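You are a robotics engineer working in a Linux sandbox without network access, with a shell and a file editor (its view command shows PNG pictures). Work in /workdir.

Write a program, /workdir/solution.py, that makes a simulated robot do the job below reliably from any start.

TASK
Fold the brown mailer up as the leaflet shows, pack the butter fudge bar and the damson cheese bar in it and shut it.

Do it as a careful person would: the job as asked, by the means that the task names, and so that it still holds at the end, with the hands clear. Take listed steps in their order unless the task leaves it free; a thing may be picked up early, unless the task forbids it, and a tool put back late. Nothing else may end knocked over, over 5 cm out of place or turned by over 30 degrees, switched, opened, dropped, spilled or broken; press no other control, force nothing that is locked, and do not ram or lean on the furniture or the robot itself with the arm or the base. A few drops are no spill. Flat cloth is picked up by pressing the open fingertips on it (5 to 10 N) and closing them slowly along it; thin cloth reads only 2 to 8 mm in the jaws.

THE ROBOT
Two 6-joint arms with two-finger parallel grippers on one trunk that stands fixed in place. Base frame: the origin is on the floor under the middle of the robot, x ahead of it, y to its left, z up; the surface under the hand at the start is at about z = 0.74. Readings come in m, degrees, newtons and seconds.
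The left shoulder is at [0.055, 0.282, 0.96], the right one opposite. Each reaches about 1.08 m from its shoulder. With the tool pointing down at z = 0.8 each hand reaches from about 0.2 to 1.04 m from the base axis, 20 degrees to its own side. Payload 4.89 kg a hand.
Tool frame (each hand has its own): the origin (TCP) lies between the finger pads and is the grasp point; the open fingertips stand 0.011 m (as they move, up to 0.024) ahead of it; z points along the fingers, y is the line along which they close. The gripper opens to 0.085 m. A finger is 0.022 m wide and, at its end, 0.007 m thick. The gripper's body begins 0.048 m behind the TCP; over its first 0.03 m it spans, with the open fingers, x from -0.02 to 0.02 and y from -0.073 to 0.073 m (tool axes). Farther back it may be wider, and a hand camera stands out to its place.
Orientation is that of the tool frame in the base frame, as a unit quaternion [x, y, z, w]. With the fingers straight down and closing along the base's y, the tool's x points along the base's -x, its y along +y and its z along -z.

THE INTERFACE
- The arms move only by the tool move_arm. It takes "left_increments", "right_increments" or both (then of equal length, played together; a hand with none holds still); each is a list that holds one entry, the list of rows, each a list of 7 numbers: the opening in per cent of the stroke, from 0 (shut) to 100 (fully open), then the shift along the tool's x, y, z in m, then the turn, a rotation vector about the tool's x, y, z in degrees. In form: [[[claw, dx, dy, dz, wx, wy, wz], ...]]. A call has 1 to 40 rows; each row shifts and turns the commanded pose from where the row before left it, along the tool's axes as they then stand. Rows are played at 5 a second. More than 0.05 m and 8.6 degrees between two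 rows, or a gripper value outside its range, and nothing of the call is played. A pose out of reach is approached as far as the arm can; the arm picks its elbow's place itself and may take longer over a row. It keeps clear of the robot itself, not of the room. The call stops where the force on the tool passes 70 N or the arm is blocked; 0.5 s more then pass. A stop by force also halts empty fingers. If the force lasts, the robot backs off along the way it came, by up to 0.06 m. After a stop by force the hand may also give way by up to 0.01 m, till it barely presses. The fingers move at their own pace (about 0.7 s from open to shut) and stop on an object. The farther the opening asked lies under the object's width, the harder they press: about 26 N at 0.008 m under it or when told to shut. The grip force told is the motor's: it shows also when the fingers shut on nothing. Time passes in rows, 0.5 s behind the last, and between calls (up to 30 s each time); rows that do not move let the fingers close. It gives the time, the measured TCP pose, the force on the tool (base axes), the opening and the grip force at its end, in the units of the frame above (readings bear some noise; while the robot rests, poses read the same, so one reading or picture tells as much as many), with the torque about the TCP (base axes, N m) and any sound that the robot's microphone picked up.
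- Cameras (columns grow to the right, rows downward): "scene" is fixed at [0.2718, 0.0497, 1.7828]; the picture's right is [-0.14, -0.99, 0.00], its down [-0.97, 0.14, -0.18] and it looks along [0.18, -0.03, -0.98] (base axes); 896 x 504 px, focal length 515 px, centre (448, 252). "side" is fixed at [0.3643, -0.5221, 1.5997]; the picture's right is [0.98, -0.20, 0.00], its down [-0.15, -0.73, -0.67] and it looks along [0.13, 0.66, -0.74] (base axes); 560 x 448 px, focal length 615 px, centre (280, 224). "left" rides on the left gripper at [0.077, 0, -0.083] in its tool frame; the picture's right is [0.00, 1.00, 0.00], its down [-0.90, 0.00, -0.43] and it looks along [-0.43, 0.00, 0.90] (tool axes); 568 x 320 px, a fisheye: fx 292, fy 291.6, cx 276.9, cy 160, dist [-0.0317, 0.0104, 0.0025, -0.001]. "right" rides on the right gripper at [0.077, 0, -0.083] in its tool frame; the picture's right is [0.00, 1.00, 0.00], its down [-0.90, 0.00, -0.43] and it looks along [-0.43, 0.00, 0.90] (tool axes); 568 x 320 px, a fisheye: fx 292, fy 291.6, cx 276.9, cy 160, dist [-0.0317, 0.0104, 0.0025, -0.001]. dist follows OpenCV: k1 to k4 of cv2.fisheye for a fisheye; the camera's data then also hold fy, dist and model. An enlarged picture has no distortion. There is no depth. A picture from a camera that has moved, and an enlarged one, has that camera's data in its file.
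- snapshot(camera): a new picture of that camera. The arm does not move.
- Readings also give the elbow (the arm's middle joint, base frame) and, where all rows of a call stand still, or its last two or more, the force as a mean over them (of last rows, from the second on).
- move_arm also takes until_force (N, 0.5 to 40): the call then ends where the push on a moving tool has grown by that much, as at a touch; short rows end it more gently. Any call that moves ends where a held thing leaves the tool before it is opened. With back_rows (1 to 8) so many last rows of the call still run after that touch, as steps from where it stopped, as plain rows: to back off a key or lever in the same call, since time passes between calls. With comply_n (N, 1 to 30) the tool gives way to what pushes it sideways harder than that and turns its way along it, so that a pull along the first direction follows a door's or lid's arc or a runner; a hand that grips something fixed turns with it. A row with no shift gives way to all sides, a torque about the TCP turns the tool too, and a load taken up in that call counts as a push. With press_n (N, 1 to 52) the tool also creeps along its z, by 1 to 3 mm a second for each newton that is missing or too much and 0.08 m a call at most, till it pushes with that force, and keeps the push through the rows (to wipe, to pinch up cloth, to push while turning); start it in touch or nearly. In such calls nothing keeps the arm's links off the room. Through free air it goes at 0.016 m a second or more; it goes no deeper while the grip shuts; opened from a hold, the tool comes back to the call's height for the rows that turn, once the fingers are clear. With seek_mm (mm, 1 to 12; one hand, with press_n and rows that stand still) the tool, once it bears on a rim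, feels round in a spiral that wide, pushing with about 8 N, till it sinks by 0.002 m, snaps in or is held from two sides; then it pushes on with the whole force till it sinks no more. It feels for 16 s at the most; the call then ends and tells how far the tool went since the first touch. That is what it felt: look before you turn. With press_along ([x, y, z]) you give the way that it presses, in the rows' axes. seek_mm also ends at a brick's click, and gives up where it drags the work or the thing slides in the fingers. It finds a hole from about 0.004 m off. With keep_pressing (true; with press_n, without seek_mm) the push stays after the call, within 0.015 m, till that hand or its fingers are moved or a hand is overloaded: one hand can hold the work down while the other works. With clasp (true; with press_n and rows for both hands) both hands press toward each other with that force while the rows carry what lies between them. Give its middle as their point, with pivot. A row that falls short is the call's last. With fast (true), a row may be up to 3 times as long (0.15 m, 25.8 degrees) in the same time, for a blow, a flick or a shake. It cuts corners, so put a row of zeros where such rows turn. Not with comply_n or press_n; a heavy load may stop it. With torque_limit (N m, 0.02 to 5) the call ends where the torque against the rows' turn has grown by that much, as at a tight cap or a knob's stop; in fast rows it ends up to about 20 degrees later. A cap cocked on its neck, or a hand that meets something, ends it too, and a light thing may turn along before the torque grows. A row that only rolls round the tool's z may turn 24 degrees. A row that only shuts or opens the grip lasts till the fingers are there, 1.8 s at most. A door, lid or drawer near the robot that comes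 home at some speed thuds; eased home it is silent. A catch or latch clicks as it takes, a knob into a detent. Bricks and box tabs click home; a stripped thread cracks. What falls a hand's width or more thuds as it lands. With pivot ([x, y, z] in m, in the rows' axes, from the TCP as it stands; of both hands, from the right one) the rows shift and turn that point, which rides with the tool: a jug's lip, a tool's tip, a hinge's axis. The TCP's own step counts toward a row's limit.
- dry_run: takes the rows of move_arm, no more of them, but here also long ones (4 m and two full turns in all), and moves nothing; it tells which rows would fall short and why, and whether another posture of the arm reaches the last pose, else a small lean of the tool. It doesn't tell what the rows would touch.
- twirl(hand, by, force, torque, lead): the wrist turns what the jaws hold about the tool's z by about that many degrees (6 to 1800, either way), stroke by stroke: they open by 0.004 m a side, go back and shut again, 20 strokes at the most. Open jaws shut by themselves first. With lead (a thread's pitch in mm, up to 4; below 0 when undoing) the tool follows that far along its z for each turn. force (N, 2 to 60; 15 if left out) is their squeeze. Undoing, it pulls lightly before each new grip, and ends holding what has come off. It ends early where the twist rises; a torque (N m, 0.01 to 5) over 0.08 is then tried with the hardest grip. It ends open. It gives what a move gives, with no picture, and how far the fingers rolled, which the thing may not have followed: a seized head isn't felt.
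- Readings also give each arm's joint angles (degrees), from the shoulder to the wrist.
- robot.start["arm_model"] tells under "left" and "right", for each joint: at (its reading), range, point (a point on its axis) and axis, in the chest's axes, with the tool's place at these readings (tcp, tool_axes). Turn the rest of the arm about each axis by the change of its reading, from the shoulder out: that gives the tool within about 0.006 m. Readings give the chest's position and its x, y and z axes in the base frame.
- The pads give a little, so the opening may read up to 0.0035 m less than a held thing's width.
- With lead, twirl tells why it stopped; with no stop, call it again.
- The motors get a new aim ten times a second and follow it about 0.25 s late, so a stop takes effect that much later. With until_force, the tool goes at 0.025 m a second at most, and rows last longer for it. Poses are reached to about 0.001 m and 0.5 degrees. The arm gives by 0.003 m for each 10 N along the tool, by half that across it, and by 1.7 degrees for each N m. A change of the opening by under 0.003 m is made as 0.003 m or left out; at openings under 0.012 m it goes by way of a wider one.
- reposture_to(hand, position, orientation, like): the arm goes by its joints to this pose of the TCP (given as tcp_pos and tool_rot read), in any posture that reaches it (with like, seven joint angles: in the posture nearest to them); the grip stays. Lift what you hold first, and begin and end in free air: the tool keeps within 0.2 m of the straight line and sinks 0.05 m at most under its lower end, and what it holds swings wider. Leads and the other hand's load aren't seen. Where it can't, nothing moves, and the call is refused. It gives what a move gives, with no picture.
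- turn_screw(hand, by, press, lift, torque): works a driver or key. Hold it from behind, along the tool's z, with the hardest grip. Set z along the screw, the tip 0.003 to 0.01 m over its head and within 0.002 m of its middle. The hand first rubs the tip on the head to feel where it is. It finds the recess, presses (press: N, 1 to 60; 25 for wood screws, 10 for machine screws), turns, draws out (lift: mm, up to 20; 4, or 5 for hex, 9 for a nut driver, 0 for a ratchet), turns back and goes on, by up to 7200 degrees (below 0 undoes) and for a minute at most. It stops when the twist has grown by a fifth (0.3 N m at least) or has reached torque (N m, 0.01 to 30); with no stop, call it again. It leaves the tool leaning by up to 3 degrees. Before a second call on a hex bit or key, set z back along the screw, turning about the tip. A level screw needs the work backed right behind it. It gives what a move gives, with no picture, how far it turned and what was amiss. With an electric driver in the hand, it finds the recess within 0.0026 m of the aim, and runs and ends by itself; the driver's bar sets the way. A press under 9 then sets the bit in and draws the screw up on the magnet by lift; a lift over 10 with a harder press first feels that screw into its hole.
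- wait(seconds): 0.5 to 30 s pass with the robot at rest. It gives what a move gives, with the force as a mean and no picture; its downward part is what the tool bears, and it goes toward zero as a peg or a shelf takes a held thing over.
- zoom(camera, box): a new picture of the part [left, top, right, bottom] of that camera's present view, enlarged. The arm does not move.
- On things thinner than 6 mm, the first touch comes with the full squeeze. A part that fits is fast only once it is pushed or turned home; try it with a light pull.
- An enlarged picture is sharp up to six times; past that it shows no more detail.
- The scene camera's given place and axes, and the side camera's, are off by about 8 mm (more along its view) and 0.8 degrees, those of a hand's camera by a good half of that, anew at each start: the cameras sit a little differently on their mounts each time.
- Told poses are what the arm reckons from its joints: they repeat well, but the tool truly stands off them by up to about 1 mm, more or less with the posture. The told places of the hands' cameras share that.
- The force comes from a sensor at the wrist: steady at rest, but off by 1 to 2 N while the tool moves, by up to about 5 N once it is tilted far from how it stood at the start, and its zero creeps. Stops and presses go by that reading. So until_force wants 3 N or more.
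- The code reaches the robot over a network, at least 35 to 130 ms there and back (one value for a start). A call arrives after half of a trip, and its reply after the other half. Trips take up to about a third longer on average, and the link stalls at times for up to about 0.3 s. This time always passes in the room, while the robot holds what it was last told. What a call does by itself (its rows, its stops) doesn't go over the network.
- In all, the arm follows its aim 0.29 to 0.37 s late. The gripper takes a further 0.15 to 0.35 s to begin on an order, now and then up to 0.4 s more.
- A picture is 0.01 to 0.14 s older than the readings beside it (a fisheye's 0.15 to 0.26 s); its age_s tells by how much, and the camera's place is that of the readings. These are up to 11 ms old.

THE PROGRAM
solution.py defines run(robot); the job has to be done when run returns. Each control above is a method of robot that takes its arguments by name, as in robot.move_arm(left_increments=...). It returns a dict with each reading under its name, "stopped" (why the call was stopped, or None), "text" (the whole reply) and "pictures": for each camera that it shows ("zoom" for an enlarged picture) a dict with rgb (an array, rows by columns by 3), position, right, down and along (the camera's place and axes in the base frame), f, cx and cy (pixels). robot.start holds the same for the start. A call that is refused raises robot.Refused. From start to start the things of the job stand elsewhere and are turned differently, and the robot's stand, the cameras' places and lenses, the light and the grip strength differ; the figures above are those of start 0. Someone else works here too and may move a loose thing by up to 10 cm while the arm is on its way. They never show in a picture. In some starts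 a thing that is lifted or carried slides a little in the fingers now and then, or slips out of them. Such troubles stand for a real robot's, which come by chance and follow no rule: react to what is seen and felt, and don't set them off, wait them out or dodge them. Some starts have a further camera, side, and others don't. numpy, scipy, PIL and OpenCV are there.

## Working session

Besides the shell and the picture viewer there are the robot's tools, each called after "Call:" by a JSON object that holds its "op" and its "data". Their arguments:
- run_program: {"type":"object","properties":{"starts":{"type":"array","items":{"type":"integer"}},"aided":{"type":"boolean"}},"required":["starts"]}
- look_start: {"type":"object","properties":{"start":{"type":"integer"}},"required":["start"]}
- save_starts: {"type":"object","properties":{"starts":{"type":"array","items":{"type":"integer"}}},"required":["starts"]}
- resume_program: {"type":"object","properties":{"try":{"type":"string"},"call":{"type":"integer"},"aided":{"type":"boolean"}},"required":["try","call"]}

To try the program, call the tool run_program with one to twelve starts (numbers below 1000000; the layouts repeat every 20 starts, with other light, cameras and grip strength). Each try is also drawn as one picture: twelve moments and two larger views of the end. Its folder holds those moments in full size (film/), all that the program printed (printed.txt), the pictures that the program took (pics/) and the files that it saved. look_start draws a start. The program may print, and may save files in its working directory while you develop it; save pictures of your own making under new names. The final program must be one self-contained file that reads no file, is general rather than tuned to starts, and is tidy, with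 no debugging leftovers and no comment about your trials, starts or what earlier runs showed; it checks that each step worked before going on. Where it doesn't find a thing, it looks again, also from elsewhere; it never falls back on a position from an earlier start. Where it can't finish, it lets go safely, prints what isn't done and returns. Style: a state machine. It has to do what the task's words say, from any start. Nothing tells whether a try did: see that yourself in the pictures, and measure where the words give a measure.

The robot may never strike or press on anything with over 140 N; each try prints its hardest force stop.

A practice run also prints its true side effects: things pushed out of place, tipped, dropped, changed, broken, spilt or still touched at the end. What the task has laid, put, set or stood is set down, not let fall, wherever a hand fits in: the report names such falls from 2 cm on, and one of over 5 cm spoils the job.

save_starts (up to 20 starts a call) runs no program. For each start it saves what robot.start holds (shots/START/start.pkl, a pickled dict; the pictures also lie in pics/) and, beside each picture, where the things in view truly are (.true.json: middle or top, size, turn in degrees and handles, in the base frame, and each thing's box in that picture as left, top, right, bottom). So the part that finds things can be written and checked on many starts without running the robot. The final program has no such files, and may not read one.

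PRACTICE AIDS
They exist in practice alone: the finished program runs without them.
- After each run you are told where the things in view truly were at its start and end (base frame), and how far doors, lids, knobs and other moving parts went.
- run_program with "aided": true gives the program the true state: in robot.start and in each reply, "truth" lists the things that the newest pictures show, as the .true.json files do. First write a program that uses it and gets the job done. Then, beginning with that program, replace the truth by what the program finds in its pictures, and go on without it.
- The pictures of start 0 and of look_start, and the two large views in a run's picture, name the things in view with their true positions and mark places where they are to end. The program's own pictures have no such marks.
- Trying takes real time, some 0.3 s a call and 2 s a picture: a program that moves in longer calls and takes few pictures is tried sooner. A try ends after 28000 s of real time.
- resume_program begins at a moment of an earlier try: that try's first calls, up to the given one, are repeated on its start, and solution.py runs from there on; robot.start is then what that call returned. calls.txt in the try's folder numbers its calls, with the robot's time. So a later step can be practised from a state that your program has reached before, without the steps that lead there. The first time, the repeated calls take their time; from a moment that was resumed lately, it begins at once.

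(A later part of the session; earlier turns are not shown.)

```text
truly, parts that move: brown mailer right lid wing turns from 90 (shut) to 0 (open) degrees: 0 at the start, 0 to 167.4 on the way, 90.8 at the end; brown mailer tuck flap turns from 90 (shut) to 0 (open) degrees: -0 at the start, -44 to 112.2 on the way, 88.4 at the end; brown mailer lid turns from 90 (shut) to 0 (open) degrees: -0 at the start, -1.3 to 91.2 on the way, 91.2 at the end; brown mailer right back ear turns from 90 (shut) to 0 (open) degrees: 0 at the start, -61 to 158 on the way, 89.5 at the end; brown mailer back wall turns from 90 (shut) to 0 (open) degrees: -0 at the start, -0 to 158.8 on the way, 91.1 at the end; brown mailer left lid wing turns from 90 (shut) to 0 (open) degrees: 0 at the start, 0 to 166.3 on the way, 90.6 at the end; brown mailer right wall top turns from 90 (shut) to 0 (open) degrees: 0 at the start, -0.4 to 93.9 on the way, 92.8 at the end; brown mailer right inner wall turns from 90 (shut) to 0 (open) degrees: 0 at the start, 0 to 130.8 on the way, 86.6 at the end

start 19: the program ran to its end; ended at 663 s after 332 calls; force stops 0; side effects: none; picture: runs/035_start19/film.png
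truly, at the start (base frame, m): brown mailer middle [0.522, -0.148, 0.741], turned 24.0 degrees; butter fudge bar middle [0.581, 0.275, 0.75], turned 5.0 degrees; brown mailer inside top [0.52, -0.144, 0.743], turned 24.0 degrees; damson cheese bar middle [0.684, -0.334, 0.75], turned 31.0 degrees; brown mailer right lid wing middle [0.546, 0.064, 0.741], turned to 0.0 degrees (shut 90.0, open 0.0); brown mailer right back ear middle [0.592, -0.017, 0.741], turned to 0.0 degrees (shut 90.0, open 0.0); brown mailer lid middle [0.448, 0.02, 0.741], turned to -0.0 degrees (shut 90.0, open 0.0); brown mailer tuck flap middle [0.413, 0.1, 0.741], turned to -0.0 degrees (shut 90.0, open 0.0); brown mailer back wall middle [0.485, -0.063, 0.741], turned to -0.0 degrees (shut 90.0, open 0.0); brown mailer front wall middle [0.559, -0.232, 0.741], turned to 0.0 degrees (shut 90.0, open 0.0); brown mailer right outer wall middle [0.638, -0.097, 0.741], turned to -0.0 degrees (shut 90.0, open 0.0); brown mailer right front ear middle [0.665, -0.184, 0.741], turned to -0.0 degrees (shut 90.0, open 0.0); brown mailer right wall top middle [0.672, -0.082, 0.741], turned to 0.0 degrees (shut 90.0, open 0.0); brown mailer right inner wall middle [0.705, -0.067, 0.741], turned to 0.0 degrees (shut 90.0, open 0.0); brown mailer left front ear middle [0.452, -0.278, 0.741], turned to -0.0 degrees (shut 90.0, open 0.0); brown mailer left lid wing middle [0.35, -0.022, 0.741], turned to 0.0 degrees (shut 90.0, open 0.0)
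truly, at the end (base frame, m): brown mailer middle [0.496, -0.032, 0.741], turned -88.0 degrees; butter fudge bar middle [0.495, 0.017, 0.753], turned 4.0 degrees; brown mailer inside top [0.5, -0.032, 0.743], turned -88.0 degrees; damson cheese bar middle [0.499, -0.05, 0.753], turned 2.0 degrees; brown mailer left wall top middle [0.492, 0.058, 0.809], turned to 87.1 degrees (shut 90.0, open 0.0); brown mailer right wall top middle [0.5, -0.122, 0.808], turned to 92.4 degrees (shut 90.0, open 0.0); brown mailer left outer wall middle [0.492, 0.062, 0.775], turned to 89.6 degrees (shut 90.0, open 0.0); brown mailer right outer wall middle [0.5, -0.125, 0.775], turned to 89.6 degrees (shut 90.0, open 0.0); brown mailer left lid wing middle [0.493, 0.05, 0.782], turned to 91.2 degrees (shut 90.0, open 0.0); brown mailer left front ear middle [0.459, 0.057, 0.774], turned to 89.5 degrees (shut 90.0, open 0.0); brown mailer left inner wall middle [0.492, 0.055, 0.776], turned to 92.3 degrees (shut 90.0, open 0.0); brown mailer right lid wing middle [0.5, -0.113, 0.782], turned to 91.1 degrees (shut 90.0, open 0.0); brown mailer right inner wall middle [0.499, -0.118, 0.775], turned to 87.0 degrees (shut 90.0, open 0.0); brown mailer left back ear middle [0.524, 0.06, 0.773], turned to 89.5 degrees (shut 90.0, open 0.0); brown mailer right back ear middle [0.532, -0.12, 0.773], turned to 89.5 degrees (shut 90.0, open 0.0); brown mailer lid middle [0.496, -0.032, 0.807], turned to 90.2 degrees (shut 90.0, open 0.0)
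truly, parts that move: brown mailer right lid wing turns from 90 (shut) to 0 (open) degrees: 0 at the start, 0 to 167 on the way, 91.1 at the end; brown mailer right back ear turns from 90 (shut) to 0 (open) degrees: 0 at the start, -60.5 to 156 on the way, 89.5 at the end; brown mailer lid turns from 90 (shut) to 0 (open) degrees: -0 at the start, -1.2 to 90.2 on the way, 90.2 at the end; brown mailer tuck flap turns from 90 (shut) to 0 (open) degrees: -0 at the start, -41.9 to 113 on the way, 89.5 at the end; brown mailer back wall turns from 90 (shut) to 0 (open) degrees: -0 at the start, -0 to 158.8 on the way, 91.1 at the end; brown mailer front wall turns from 90 (shut) to 0 (open) degrees: 0 at the start, 0 to 159.9 on the way, 89.3 at the end; brown mailer right outer wall turns from 90 (shut) to 0 (open) degrees: -0 at the start, -0.1 to 90.5 on the way, 89.6 at the end; brown mailer right front ear turns from 90 (shut) to 0 (open) degrees: -0 at the start, -65.1 to 157.9 on the way, 89.5 at the end
```

```bash
cd /workdir; wc dev/core.py dev/see.py dev/job.py; grep -H ^Could runs/035_start*/log.txt; grep -H -i "leant" runs/035_start*/log.txt | head -30
```

```text
  219  1012  8540 dev/core.py
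  338  2110 17748 dev/see.py
  877  5690 46591 dev/job.py
 1434  8812 72879 total
runs/035_start12/log.txt:Could not pack the butter fudge bar: the butter fudge bar slipped.
runs/035_start13/log.txt:Could not lock the right wall: the right hand was stopped: stopped in row 8 (right hand): the force on the tool passed its limit at 77 N (the readings are from after the stop); the commanded pose is now the measured one.
runs/035_start14/log.txt:Could not pack the butter fudge bar: the butter fudge bar slipped.
```

```bash
cd /workdir; cat dev/core.py
```

```text
import collections
import contextlib
import re

import cv2
import numpy as np
from scipy import ndimage, optimize
from scipy.spatial.transform import Rotation

# Lengths are in millimetres, angles in degrees and forces in newtons.
TABLE = 740.0
STROKE = 85.0
STIFFNESS = 2.5
LEFT, RIGHT = -1, 1
NAME = {LEFT: "left", RIGHT: "right"}
UP = np.array([0.0, 0.0, 1.0])

Pose = collections.namedtuple("Pose", "pos rot gap")
Grip = collections.namedtuple("Grip", "hand force height")


class Failed(Exception):
    """A step did not do what it should."""


def sin(angle):
    return np.sin(np.radians(angle))


def cos(angle):
    return np.cos(np.radians(angle))


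def wrap(angle):
    return (angle + 180.0) % 360.0 - 180.0


def norm(vector):
    return float(np.linalg.norm(vector))


def turn(rotvec):
    return cv2.Rodrigues(np.radians(np.asarray(rotvec, float)))[0]


def turn_between(a, b):
    return np.degrees(Rotation.from_matrix(a.T @ b).as_rotvec())


def wrist_turn(a, b):
    """The turn from a to b that the wrist can make: the camera never passes the side away from the robot."""
    spin = turn_between(a, b)
    first, last = (np.degrees(np.arctan2(-rot[1, 0], -rot[0, 0])) for rot in (a, b))
    return spin * (1 - 360 / norm(spin)) if abs(last - first) > 180 and norm(spin) > 90 else spin


def sweep(first, last, step):
    return np.linspace(first, last, int(np.ceil(abs(last - first) / step)) + 1)


def rest(path, leg):
    return path[min(leg, len(path) - 1):]


def tool(camera, lean=(0, 0)):
    """Fingers down, the camera side facing a heading, the body leaning toward the two level axes."""
    x = np.array([cos(camera), sin(camera), 0.0])
    return turn([-lean[1], lean[0], 0]) @ np.column_stack([x, np.cross(-UP, x), -UP])


def finger_reach(gap):
    """How far the fingertips stand ahead of the TCP at this opening."""
    return 57.2 * np.sqrt(1 - ((gap / 2 - 5.6) / 57.5) ** 2) - 33.5


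class Frame:
    """A level frame on the table."""

    def __init__(self, x, y, yaw, z=TABLE):
        self.origin = np.array([x, y, z], float)
        self.yaw = float(yaw)
        self.axes = turn([0, 0, yaw])

    def world(self, point):
        return self.origin + np.asarray(point, float) @ self.axes.T

    def local(self, point):
        return (np.asarray(point, float) - self.origin) @ self.axes

    def pose(self, point, rot, gap=0.0, offset=(0, 0, 0)):
        """The pose that puts the spot at `offset` (tool axes) from between the fingertips on `point`."""
        rot = self.axes @ rot
        return Pose(self.world(point) - rot @ (np.add(offset, UP * finger_reach(gap))), rot, gap)


class Rig:
    """Turns lists of poses into rows and keeps track of the commanded pose of each hand."""

    def __init__(self, robot):
        self.robot = robot
        self.reply = robot.start
        self.clicks = 0
        self.hold = None
        self.aim = {hand: self.measured(hand) for hand in NAME}

    def reading(self, hand, name):
        return np.array(self.reply[f"{NAME[hand]}_{name}"], float)

    def measured(self, hand):
        rot = Rotation.from_quat(self.reading(hand, "tool_rot")).as_matrix()
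        return Pose(self.reading(hand, "tcp_pos") * 1000, rot, float(self.reading(hand, "opening")) * 1000)

    def tip(self, hand):
        pose = self.measured(hand)
        return pose.pos + pose.rot[:, 2] * finger_reach(pose.gap)

    def force(self, hand):
        return self.reading(hand, "contact_force")

    def shifted(self, hand, shift, gap=None):
        pose = self.aim[hand]
        return Pose(pose.pos + shift, pose.rot, pose.gap if gap is None else gap)

    def rows(self, paths, step):
        """The rows that play the paths leg by leg together, and the leg that each row belongs to."""
        rows, legs = {hand: [] for hand in paths}, []
        for leg in range(max(map(len, paths.values()))):
            goals = {hand: rest(path, leg)[0] for hand, path in paths.items()}
            turns = {hand: wrist_turn(self.aim[hand].rot, goal.rot) for hand, goal in goals.items()}
            count = max(max(norm(goal.pos - self.aim[hand].pos) / step, norm(turns[hand]) / 8.4, 1)
                        for hand, goal in goals.items())
            count = int(np.ceil(count))
            legs += [leg] * count
            for hand, goal in goals.items():
                rot, spin = self.aim[hand].rot, turns[hand] / count
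                shift = (goal.pos - self.aim[hand].pos) / count / 1000
                claw = float(np.clip(goal.gap / STROKE * 100, 0, 100))
                for _ in range(count):
                    rows[hand].append([claw, *(rot.T @ shift).tolist(), *spin.tolist()])
                    rot = rot @ turn(spin)
                self.aim[hand] = goal
        return rows, legs

    def resync(self, pressed):
        """Where a call has changed a commanded pose, reckon it from the measured pose and the force."""
        for hand in NAME:
            now, aim, load = self.measured(hand), self.aim[hand], self.force(hand)
            twist = 1.2 + 2.5 * norm(self.reading(hand, "ft_torque"))
            if self.reply["stopped"] or norm(turn_between(now.rot, aim.rot)) > twist:
                aim = now._replace(gap=aim.gap)
            loaded = now.pos - load / STIFFNESS
            if norm(loaded - aim.pos) > 2.2 + 0.15 * norm(load) or hand in pressed:
                aim = aim._replace(pos=loaded)
            self.aim[hand] = aim

    def play(self, paths, step, **options):
        """Play the paths till a call ends early. Gives why it did and on which leg, or None twice."""
        rows, legs = self.rows(paths, step)
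        for first in range(0, len(legs), 40):
            calls = {f"{NAME[hand]}_increments": [rows[hand][first:first + 40]] for hand in rows}
            self.reply = self.robot.move_arm(**calls, **options)
            self.clicks += str(self.reply.get("heard", "")).count("click")
            short = re.search("out of reach.*", self.reply["text"])
            stop = self.reply["stopped"] or short and short.group()
            if stop:
                row = re.search(r"row (\d+)", stop)
                return stop, legs[min(first + (int(row.group(1)) - 1 if row else 0), len(legs) - 1)]
        return None, None

    def move(self, paths, step=35.0, **options):
        """Play each hand's list of poses. Gives why it had to stop, or None.

        It carries on where card slides off the fingers, a pose is just out of reach or the holding hand is jolted.
        """
        if self.hold and self.hold.hand in paths:
            self.hold = None
        for _ in range(8):
            stop, leg = self.play(paths, step, **options)
            self.resync(paths if "press_n" in options else ())
            jolted = self.renew_hold()
            if not stop:
                return None
            if "out of reach" in stop:
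                if any(norm(rest(path, leg)[0].pos - self.aim[hand].pos) > 25 for hand, path in paths.items()):
                    return stop
                leg += 1
            elif "left the tool" not in stop and not (jolted and f"{NAME[self.hold.hand]} hand" in stop):
                return stop
            if leg == max(map(len, paths.values())):
                return None
            paths = {hand: rest(path, leg) for hand, path in paths.items()}
        return stop

    def press(self, hand, path, direction, force, **options):
        """Play the path while the hand pushes along `direction` with this force."""
        along = (self.aim[hand].rot.T @ direction).tolist()
        return self.move({hand: path}, press_n=float(force), press_along=along, **options)

    def hold_down(self, hand, force):
        """Press down, and keep on till this hand is moved."""
        self.press(hand, [self.aim[hand]] * 8, -UP, force, keep_pressing=True)
        self.hold = Grip(hand, force, self.tip(hand)[2])

    def renew_hold(self):
        """A jolt makes the holding hand give way: press again. Tells whether that was needed."""
        if not self.hold:
            return False
        hand, force, height = self.hold
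        if self.tip(hand)[2] < height - 7:
            self.hold = None
            raise Failed("the holding hand slipped off")
        if self.force(hand)[2] > 0.4 * force:
            return False
        self.hold_down(hand, force)
        return True

    def touch(self, hand, shift, force=4.0):
        """Creep along `shift` until something is felt."""
        return self.move({hand: [self.shifted(hand, shift)]}, step=3.0, until_force=force)
```

```bash
cd /workdir; cat dev/see.py
```

```text
# ---------------------------------------------------------------- the things of the job

Panel = collections.namedtuple("Panel", "parent out hinge outline")
FRONT, BACK = -1, 1


class Shape:
    """Flat panels on hinges, kept as points along their rims.

    A panel turns up about the line that lies `hinge` from the origin in the direction `out`.
    The colour shows within `border` of the outline.
    """

    def __init__(self, panels, thickness, colour, border=np.inf):
        self.panels, self.thickness, self.colour, self.border = panels, thickness, colour, border
        rim, along, owner = [], [], []
        for index, panel in enumerate(panels.values()):
            corners = np.array([(u, v, thickness / 2) for u, v in panel.outline])
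            for first, second in zip(corners, np.roll(corners, -1, axis=0)):
                length = norm(second - first)
                for share in np.linspace(0, 1, int(length / 4) + 1, endpoint=False):
                    rim.append(first + share * (second - first))
                    along.append((second - first) / length)
                    owner.append(index)
        self.rim, self.along, self.owner = np.array(rim), np.array(along), np.array(owner)

    def place(self, frame, angles):
        """The rim points in the room, the rim's direction there and the step from there to the upper face."""
        moves = {None: (frame.axes, frame.origin)}
        for name, panel in self.panels.items():
            rot, shift = moves[panel.parent]
            out = np.array([*panel.out, 0.0])
            pivot = out * panel.hinge + UP * self.thickness / 2
            own = turn(np.array([out[1], -out[0], 0.0]) * angles.get(name, 0.0))
            moves[name] = (rot @ own, shift + rot @ (pivot - own @ pivot))
        rots = np.array([moves[name][0] for name in self.panels])[self.owner]
        shifts = np.array([moves[name][1] for name in self.panels])[self.owner]
        points = np.einsum("nij,nj->ni", rots, self.rim) + shifts
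        return points, np.einsum("nij,nj->ni", rots, self.along), rots[:, :, 2] * self.thickness / 2

    def footprint(self, points, size):
        """A picture of the panels, from the pixels of their rim points (one array for each face)."""
        mask = np.zeros(size, np.uint8)
        for index in range(len(self.panels)):
            pixels = np.concatenate([face[self.owner == index] for face in points])
            hull = cv2.convexHull(np.round(np.clip(pixels, -3000, 3000) * 16).astype(np.int32))
            cv2.fillConvexPoly(mask, hull, 1, shift=4)
        return mask


def mirrored(half):
    return half + [(-u, v) for u, v in reversed(half)]


def mailer_shape():
    """The blank: u runs to the right, v toward the lid, from the middle of the base."""
    panels = {
        "base": Panel(None, (0, 1), 0, mirrored([(93, -59), (93, 59)])),
        "front": Panel("base", (0, -1), 59, mirrored([(90.5, -59), (90.5, -126), (11, -126)])),
        "back": Panel("base", (0, 1), 59, mirrored([(90.5, 59), (90.5, 126)])),
        "lid": Panel("back", (0, 1), 126.2, mirrored([(82.7, 126), (82.7, 241)])),
        "tuck": Panel("lid", (0, 1), 240.8, mirrored([(77.7, 241), (77.7, 280), (75, 291), (66, 300), (55, 303)])),
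    }
    ear = [(90, 62.5), (141.5, 62.5), (145, 66), (145, 109), (120, 122.5), (90, 124.5)]
    wing = [(82, 129.5), (91, 131), (101, 135), (112, 142.5), (122, 152), (131, 163.5), (140, 178), (140, 215), (82, 235)]
    inner = [(167, 56.5), (232.5, 53.5), (232.5, 42.5), (235.5, 41.5), (235.5, 20.5), (232.5, 19.5)]
    inner += [(u, -v) for u, v in reversed(inner)]
    for side in NAME:
        for name, parent, hinge, outline in (
                (("ear", side, FRONT), "front", 90, [(u, -v) for u, v in ear]),
                (("ear", side, BACK), "back", 90, ear),
                (("wing", side), "lid", 82, wing),
                (("outer", side), "base", 93.2, [(93, -60.5), (160.3, -60.5), (160.3, 60.5), (93, 60.5)]),
                (("top", side), ("outer", side), 160.3, [(160.3, -57), (167, -57), (167, 57), (160.3, 57)]),
                (("inner", side), ("top", side), 167.1, inner)):
            panels[name] = Panel(parent, (side, 0), hinge, [(side * u, v) for u, v in outline])
    return Shape(panels, 3.0, "card")


def bar_shape(length, width, colour):
    """A bar as it shows: its rounded edges make it look a little smaller than it is."""
    outline = mirrored([(length / 2, -width / 2), (length / 2, width / 2)])
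    return Shape({"bar": Panel(None, (0, 1), 0, outline)}, 20.0, colour, border=9.0)


Bar = collections.namedtuple("Bar", "name width shape")
MAILER = mailer_shape()
FUDGE = Bar("butter fudge bar", 48.0, bar_shape(98, 46.5, "yellow"))
DAMSON = Bar("damson cheese bar", 46.0, bar_shape(83, 44.5, "purple"))


# ---------------------------------------------------------------- seeing

CELL = 4.0
TRUNK = 165.0
MAP_CORNER = np.array([100.0, -800.0])
MAP_SIZE = (400, 260)
MAP_CELLS = np.dstack(np.meshgrid(np.arange(MAP_SIZE[1]), np.arange(MAP_SIZE[0]))) * CELL + MAP_CORNER


def cells(points):
    """Column and row in the map of the table; columns run along x, rows along y."""
    return (np.asarray(points)[..., :2] - MAP_CORNER) / CELL


def sample(image, pixels):
    pixels = np.asarray(pixels, np.float32)
    flat = pixels.reshape(pixels.shape[0], -1, 2)
    values = cv2.remap(image.astype(np.float32), flat[..., 0], flat[..., 1], cv2.INTER_LINEAR, borderValue=0)
    return values.reshape(pixels.shape[:-1])


# Rim points matched to a picture: which, on which face, the pixels found and the directions searched.
Match = collections.namedtuple("Match", "index face pixel outward")


class View:
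    """One picture, sorted by colour.

    `mount`, shared between the pictures of a camera, is its error of place and of axes and the bias of its edges.
    """

    def __init__(self, picture, mount, tint=None):
        self.lens, self.mount = picture, mount
        self.position = np.array(picture["position"], float) * 1000
        self.axes = np.column_stack([picture["right"], picture["down"], picture["along"]])
        rgb = cv2.GaussianBlur(np.asarray(picture["rgb"], np.float32), (0, 0), 0.7) + 4
        self.size = rgb.shape[:2]
        tone = np.log(np.dstack([rgb[..., 0] / rgb[..., 1], rgb[..., 1] / rgb[..., 2], rgb[..., 1]]))
        self.tint = self.table_tint(tone, tint)
        red, yellow, light = np.moveaxis(tone - self.tint, 2, 0)
        self.warmth = rgb[..., 0] - rgb[..., 1] * np.exp(self.tint[0])
        warm = (red > 0.19) & (red < 0.48)
        self.colours = {
            "table": (abs(red) < 0.11) & (abs(yellow) < 0.11) & (light > -1.3) & (rgb[..., 0] < 245),
            "floor": (red > 0.47) & (abs(yellow - 0.02) < 0.13),
            "card": warm & (yellow > 0.02) & (yellow < 0.26) & (light > -1.4),
            "yellow": warm & (yellow > 0.19) & (light > -0.7),
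            "purple": (red > 0.35) & (yellow < -0.2),
        }

    @staticmethod
    def table_tint(tone, known):
        """The colour of the green table top in this picture: other colours are told by how they differ from it."""
        tone = tone[::3, ::3].reshape(-1, 3)
        tint = known
        if tint is None:
            green = tone[(tone[:, 1] - tone[:, 0] > 0.2) & (tone[:, 1] > 0.08) & (tone[:, 0] < 0.12) & (tone[:, 2] > 4)]
            tint = np.median(green, axis=0)
        near = tone[np.abs(tone - tint)[:, :2].max(axis=1) < 0.08]
        return np.median(near, axis=0) if len(near) > 0.05 * len(tone) else tint

    def eye(self):
        return self.position + self.axes @ self.mount[:3]

    def project(self, points):
        x, y, z = np.moveaxis((points - self.eye()) @ self.axes @ turn(self.mount[3:6]), -1, 0)
        scale = 1 / np.maximum(z, 1.0)
        if self.lens.get("model") == "fisheye":
            radius = np.hypot(x, y) + 1e-9
            angle = np.arctan2(radius, z)
            bend = sum(k * np.minimum(angle, 1.3) ** (2 * n + 2) for n, k in enumerate(self.lens["dist"]))
            scale = angle * (1 + bend) / radius
        return np.stack([self.lens["cx"] + self.lens["f"] * x * scale,
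                         self.lens["cy"] + self.lens.get("fy", self.lens["f"]) * y * scale], axis=-1)

    def from_above(self, colour, height=0.0):
        """Where this colour shows on a map of the level at that height over the table."""
        level = np.dstack([MAP_CELLS, np.full(MAP_SIZE, TABLE + height)])
        return sample(self.colours[colour], self.project(level))

    def misfit(self, shape, frame, angles):
        """How many pixels show the table or the floor inside the shape's outline, or its colour outside."""
        points, _, half = shape.place(frame, angles)
        mask = shape.footprint([self.project(points + half), self.project(points - half)], self.size) > 0
        ground = self.colours["table"] | self.colours["floor"]
        return np.count_nonzero(mask & ground) + np.count_nonzero(~mask & self.colours[shape.colour])

    def moved_since(self, earlier):
        """Whether the table shows where an earlier picture from the same place had card."""
        bared = (earlier.colours["card"] & self.colours["table"]).astype(np.uint8)
        return np.count_nonzero(cv2.erode(bared, np.ones((3, 3), np.uint8))) > 30

    def edges(self, shape, frame, angles, reach):
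        """Match the shape's outline to the nearest step from its colour to the table's."""
        points, along, half = shape.place(frame, angles)
        upper, lower = self.project(points + half), self.project(points - half)
        mask = shape.footprint([upper, lower], self.size)
        across = (self.project(points + along) - self.project(points))[:, ::-1] * (1, -1)
        across /= np.linalg.norm(across, axis=1, keepdims=True) + 1e-9
        index, outward = np.tile(np.arange(len(points)), 2), np.concatenate([across, -across])
        face = np.where(np.sum((upper - lower)[index] * outward, axis=1) > 0, 1.0, -1.0)
        start = np.where(face[:, None] > 0, upper[index], lower[index])
        steps = np.arange(-reach - 2.5, reach + 3, 0.5)
        line = start[:, None] + steps[:, None] * outward[:, None]
        covered = sample(mask, start[:, None] + np.array([2.0, 4.0, 6.0])[:, None] * outward[:, None]).max(axis=1)
        warmth = sample(self.warmth, line)
        over, beyond = warmth[:, 5:-5] - warmth[:, :-10] / 2, warmth[:, 6:-4] - warmth[:, :-10] / 2
        step = ((over >= 0) & (beyond < 0) & (sample(self.colours[shape.colour], line)[:, :-10] > 0.5)
                & (sample(self.colours["table"], line)[:, 10:] > 0.5))
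        offsets = np.where(step, steps[5:-5] + 0.5 * over / np.maximum(over - beyond, 1e-6), np.inf)
        offset = offsets[np.arange(len(index)), np.abs(offsets).argmin(axis=1)]
        keep = np.isfinite(offset) & (covered < 0.5)
        return Match(index[keep], face[keep], start[keep] + offset[keep, None] * outward[keep], outward[keep])

    def gaps(self, points, half, match):
        """By how many pixels the matched rim points lie outside the edges found."""
        pixels = self.project(points[match.index] + match.face[:, None] * half[match.index])
        return np.sum((pixels - match.pixel) * match.outward, axis=1) - self.mount[6]


def search(views, shape, angles, yaws, near=None, radius=0.0):
    """Where on the table the shape's outline fits the pictures best, and how well (1 at best)."""
    height = shape.thickness
    own = np.array([view.from_above(shape.colour, height) for view in views])
    table = np.array([view.from_above("table", height) for view in views])
    evidence = ((own - table).sum(axis=0) / np.maximum((own + table).sum(axis=0), min(len(views), 2))).astype(np.float32)
    centre = np.array([500.0, 0.0]) if near is None else near.origin[:2]
    allowed = (np.linalg.norm(MAP_CELLS - centre, axis=2) < radius) if near is not None else np.ones(MAP_SIZE, bool)
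    eye, best = views[0].eye(), (-np.inf, None)
    for yaw in yaws:
        points = shape.place(Frame(*centre, yaw), angles)[0]
        scale = (eye[2] - TABLE - shape.thickness / 2) / np.maximum(eye[2] - points[:, 2:], 100)
        spots = (eye[:2] + (points[:, :2] - eye[:2]) * scale - centre) / CELL
        half = int(min(np.abs(spots).max(), 120)) + 5
        inside = shape.footprint([spots + half], (2 * half + 1,) * 2).astype(np.float32)
        band = cv2.dilate(inside, np.ones((7, 7), np.uint8)) - inside
        inside *= ndimage.distance_transform_edt(inside) * CELL < shape.border
        filled, framed = (np.maximum(cv2.filter2D(evidence, -1, kernel / abs(kernel.sum()), borderType=cv2.BORDER_CONSTANT), 0)
                          for kernel in (inside, -band))
        score = np.where(allowed, np.sqrt(filled * framed), -1)
        row, column = np.unravel_index(score.argmax(), MAP_SIZE)
        if score[row, column] > best[0]:
            best = (float(score[row, column]), Frame(*MAP_CELLS[row, column], yaw))
    return best[1], best[0]


def fit(views, shape, frame, angles, loose=(), mounts=(), reaches=(14, 7, 3)):
    """Move the frame till the shape's outline lies on the edges in the pictures.

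    The angles of the `loose` panels may give a little, and so may the `mounts`, listed as (mount, spread).
    Gives the frame, or None where too few edges agree to fix it.
    """
    loose = list(loose)
    values = np.concatenate([frame.origin[:2], [frame.yaw], [angles.get(name, 0.0) for name in loose],
                             *(mount for mount, _ in mounts)])
    spread = np.concatenate([[50, 50, 20], np.full(len(loose), 5), *(spread for _, spread in mounts)])
    prior = values.copy()

    def placed(values):
        for number, (mount, _) in enumerate(mounts):
            mount[:] = values[3 + len(loose):].reshape(len(mounts), -1)[number]
        return Frame(*values[:3], frame.origin[2]), {**angles, **dict(zip(loose, values[3:]))}

    def gaps(values):
        points, _, half = shape.place(*placed(values))
        return np.concatenate([view.gaps(points, half, match) for view, match in zip(views, matches)])

    def errors(values):
        gap = gaps(values)
        return np.concatenate([0.5 * gap / (1 + (gap * 4 / reach) ** 2) ** 0.35, (values - prior) / spread])

    for reach in reaches:
        matches = [view.edges(shape, *placed(values), reach) for view in views]
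        if sum(len(match.index) for match in matches) < 15:
            return None
        result = optimize.least_squares(errors, values, x_scale=spread, max_nfev=15)
        values = result.x
    doubt = np.sqrt(np.diag(np.linalg.inv(result.jac.T @ result.jac)))
    if doubt[:3].max() > 3 or np.mean(np.abs(gaps(values)) < 1.5) < 0.6:
        return None
    return placed(values)[0]


class Eyes:
    """Takes pictures and keeps what has been learnt about each camera."""

    def __init__(self, rig):
        self.rig = rig
        self.mounts = {camera: np.zeros(7) for camera in ("scene", "left", "right")}
        self.tints, self.latest = {}, {}

    def view(self, camera, picture):
        view = View(picture, self.mounts[camera], self.tints.get(camera))
        self.tints.setdefault(camera, view.tint)
        return view

    def snap(self, camera):
        """A picture of how things stand since the last move."""
        reply, view = self.latest.get(camera, (None, None))
        if reply is not self.rig.reply:
            view = self.view(camera, self.rig.robot.snapshot(camera=camera)["pictures"][camera])
            self.latest[camera] = (self.rig.reply, view)
        return view

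    def calibrate(self, views, frame):
        """Correct the cameras' mounts on the flat blank, seen from several sides."""
        mounts = []
        for camera, mount in self.mounts.items():
            mount[:] = 0
            mounts.append((mount, np.repeat((8, 0.6, 1) if camera == "scene" else (4, 0.35, 1), (3, 3, 1))))
        return fit(views, MAILER, frame, {}, mounts=mounts, reaches=(18, 18, 12, 7, 4, 3))


class Table:
    """The table's near edge and the room on its top."""

    def __init__(self, views, things):
        votes = sum(view.from_above("table") > 0.5 for view in views)
        green = cv2.morphologyEx((votes >= 2).astype(np.uint8), cv2.MORPH_OPEN, np.ones((3, 3), np.uint8))
        labels, count = ndimage.label(green)
        if count == 0:
            raise Failed("the table top is not in view")
        sizes = np.bincount(labels.ravel())
        spots = np.argwhere((labels > 0) & (sizes[labels] > 300))[:, ::-1]
        top = cv2.fillConvexPoly(np.zeros(MAP_SIZE, np.uint8), cv2.convexHull(spots.astype(np.int32)), 1)
        rows = np.flatnonzero(top.any(axis=1) & (np.abs(MAP_CELLS[:, 0, 1]) < 300))
        self.line = np.polyfit(MAP_CELLS[rows, 0, 1], MAP_CELLS[rows, top[rows].argmax(axis=1), 0] - CELL / 2, 1)
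        loose = sum(self.cover(shape, frame, 8) for shape, frame in things) > 0
        depth = MAP_CELLS[..., 0] - self.edge(MAP_CELLS[..., 1])
        taken = ((votes == 0) & ~loose & (depth > 150)).astype(np.uint8)
        taken = (cv2.morphologyEx(taken, cv2.MORPH_OPEN, np.ones((9, 9), np.uint8)) > 0) | (MAP_CELLS[..., 0] < TRUNK)
        self.room = ndimage.distance_transform_edt(~taken) * CELL - CELL / 2
        self.inland = ndimage.distance_transform_edt(top) * CELL

    @staticmethod
    def cover(shape, frame, margin=0.0):
        mask = shape.footprint([cells(shape.place(frame, {})[0])], MAP_SIZE)
        return ndimage.distance_transform_edt(mask == 0) * CELL <= margin

    def edge(self, y):
        return np.polyval(self.line, y)

    def clearance(self, points):
        """The least distance from these points to anything that must not be touched."""
        return float(sample(self.room, cells(np.atleast_2d(points))).min())
```

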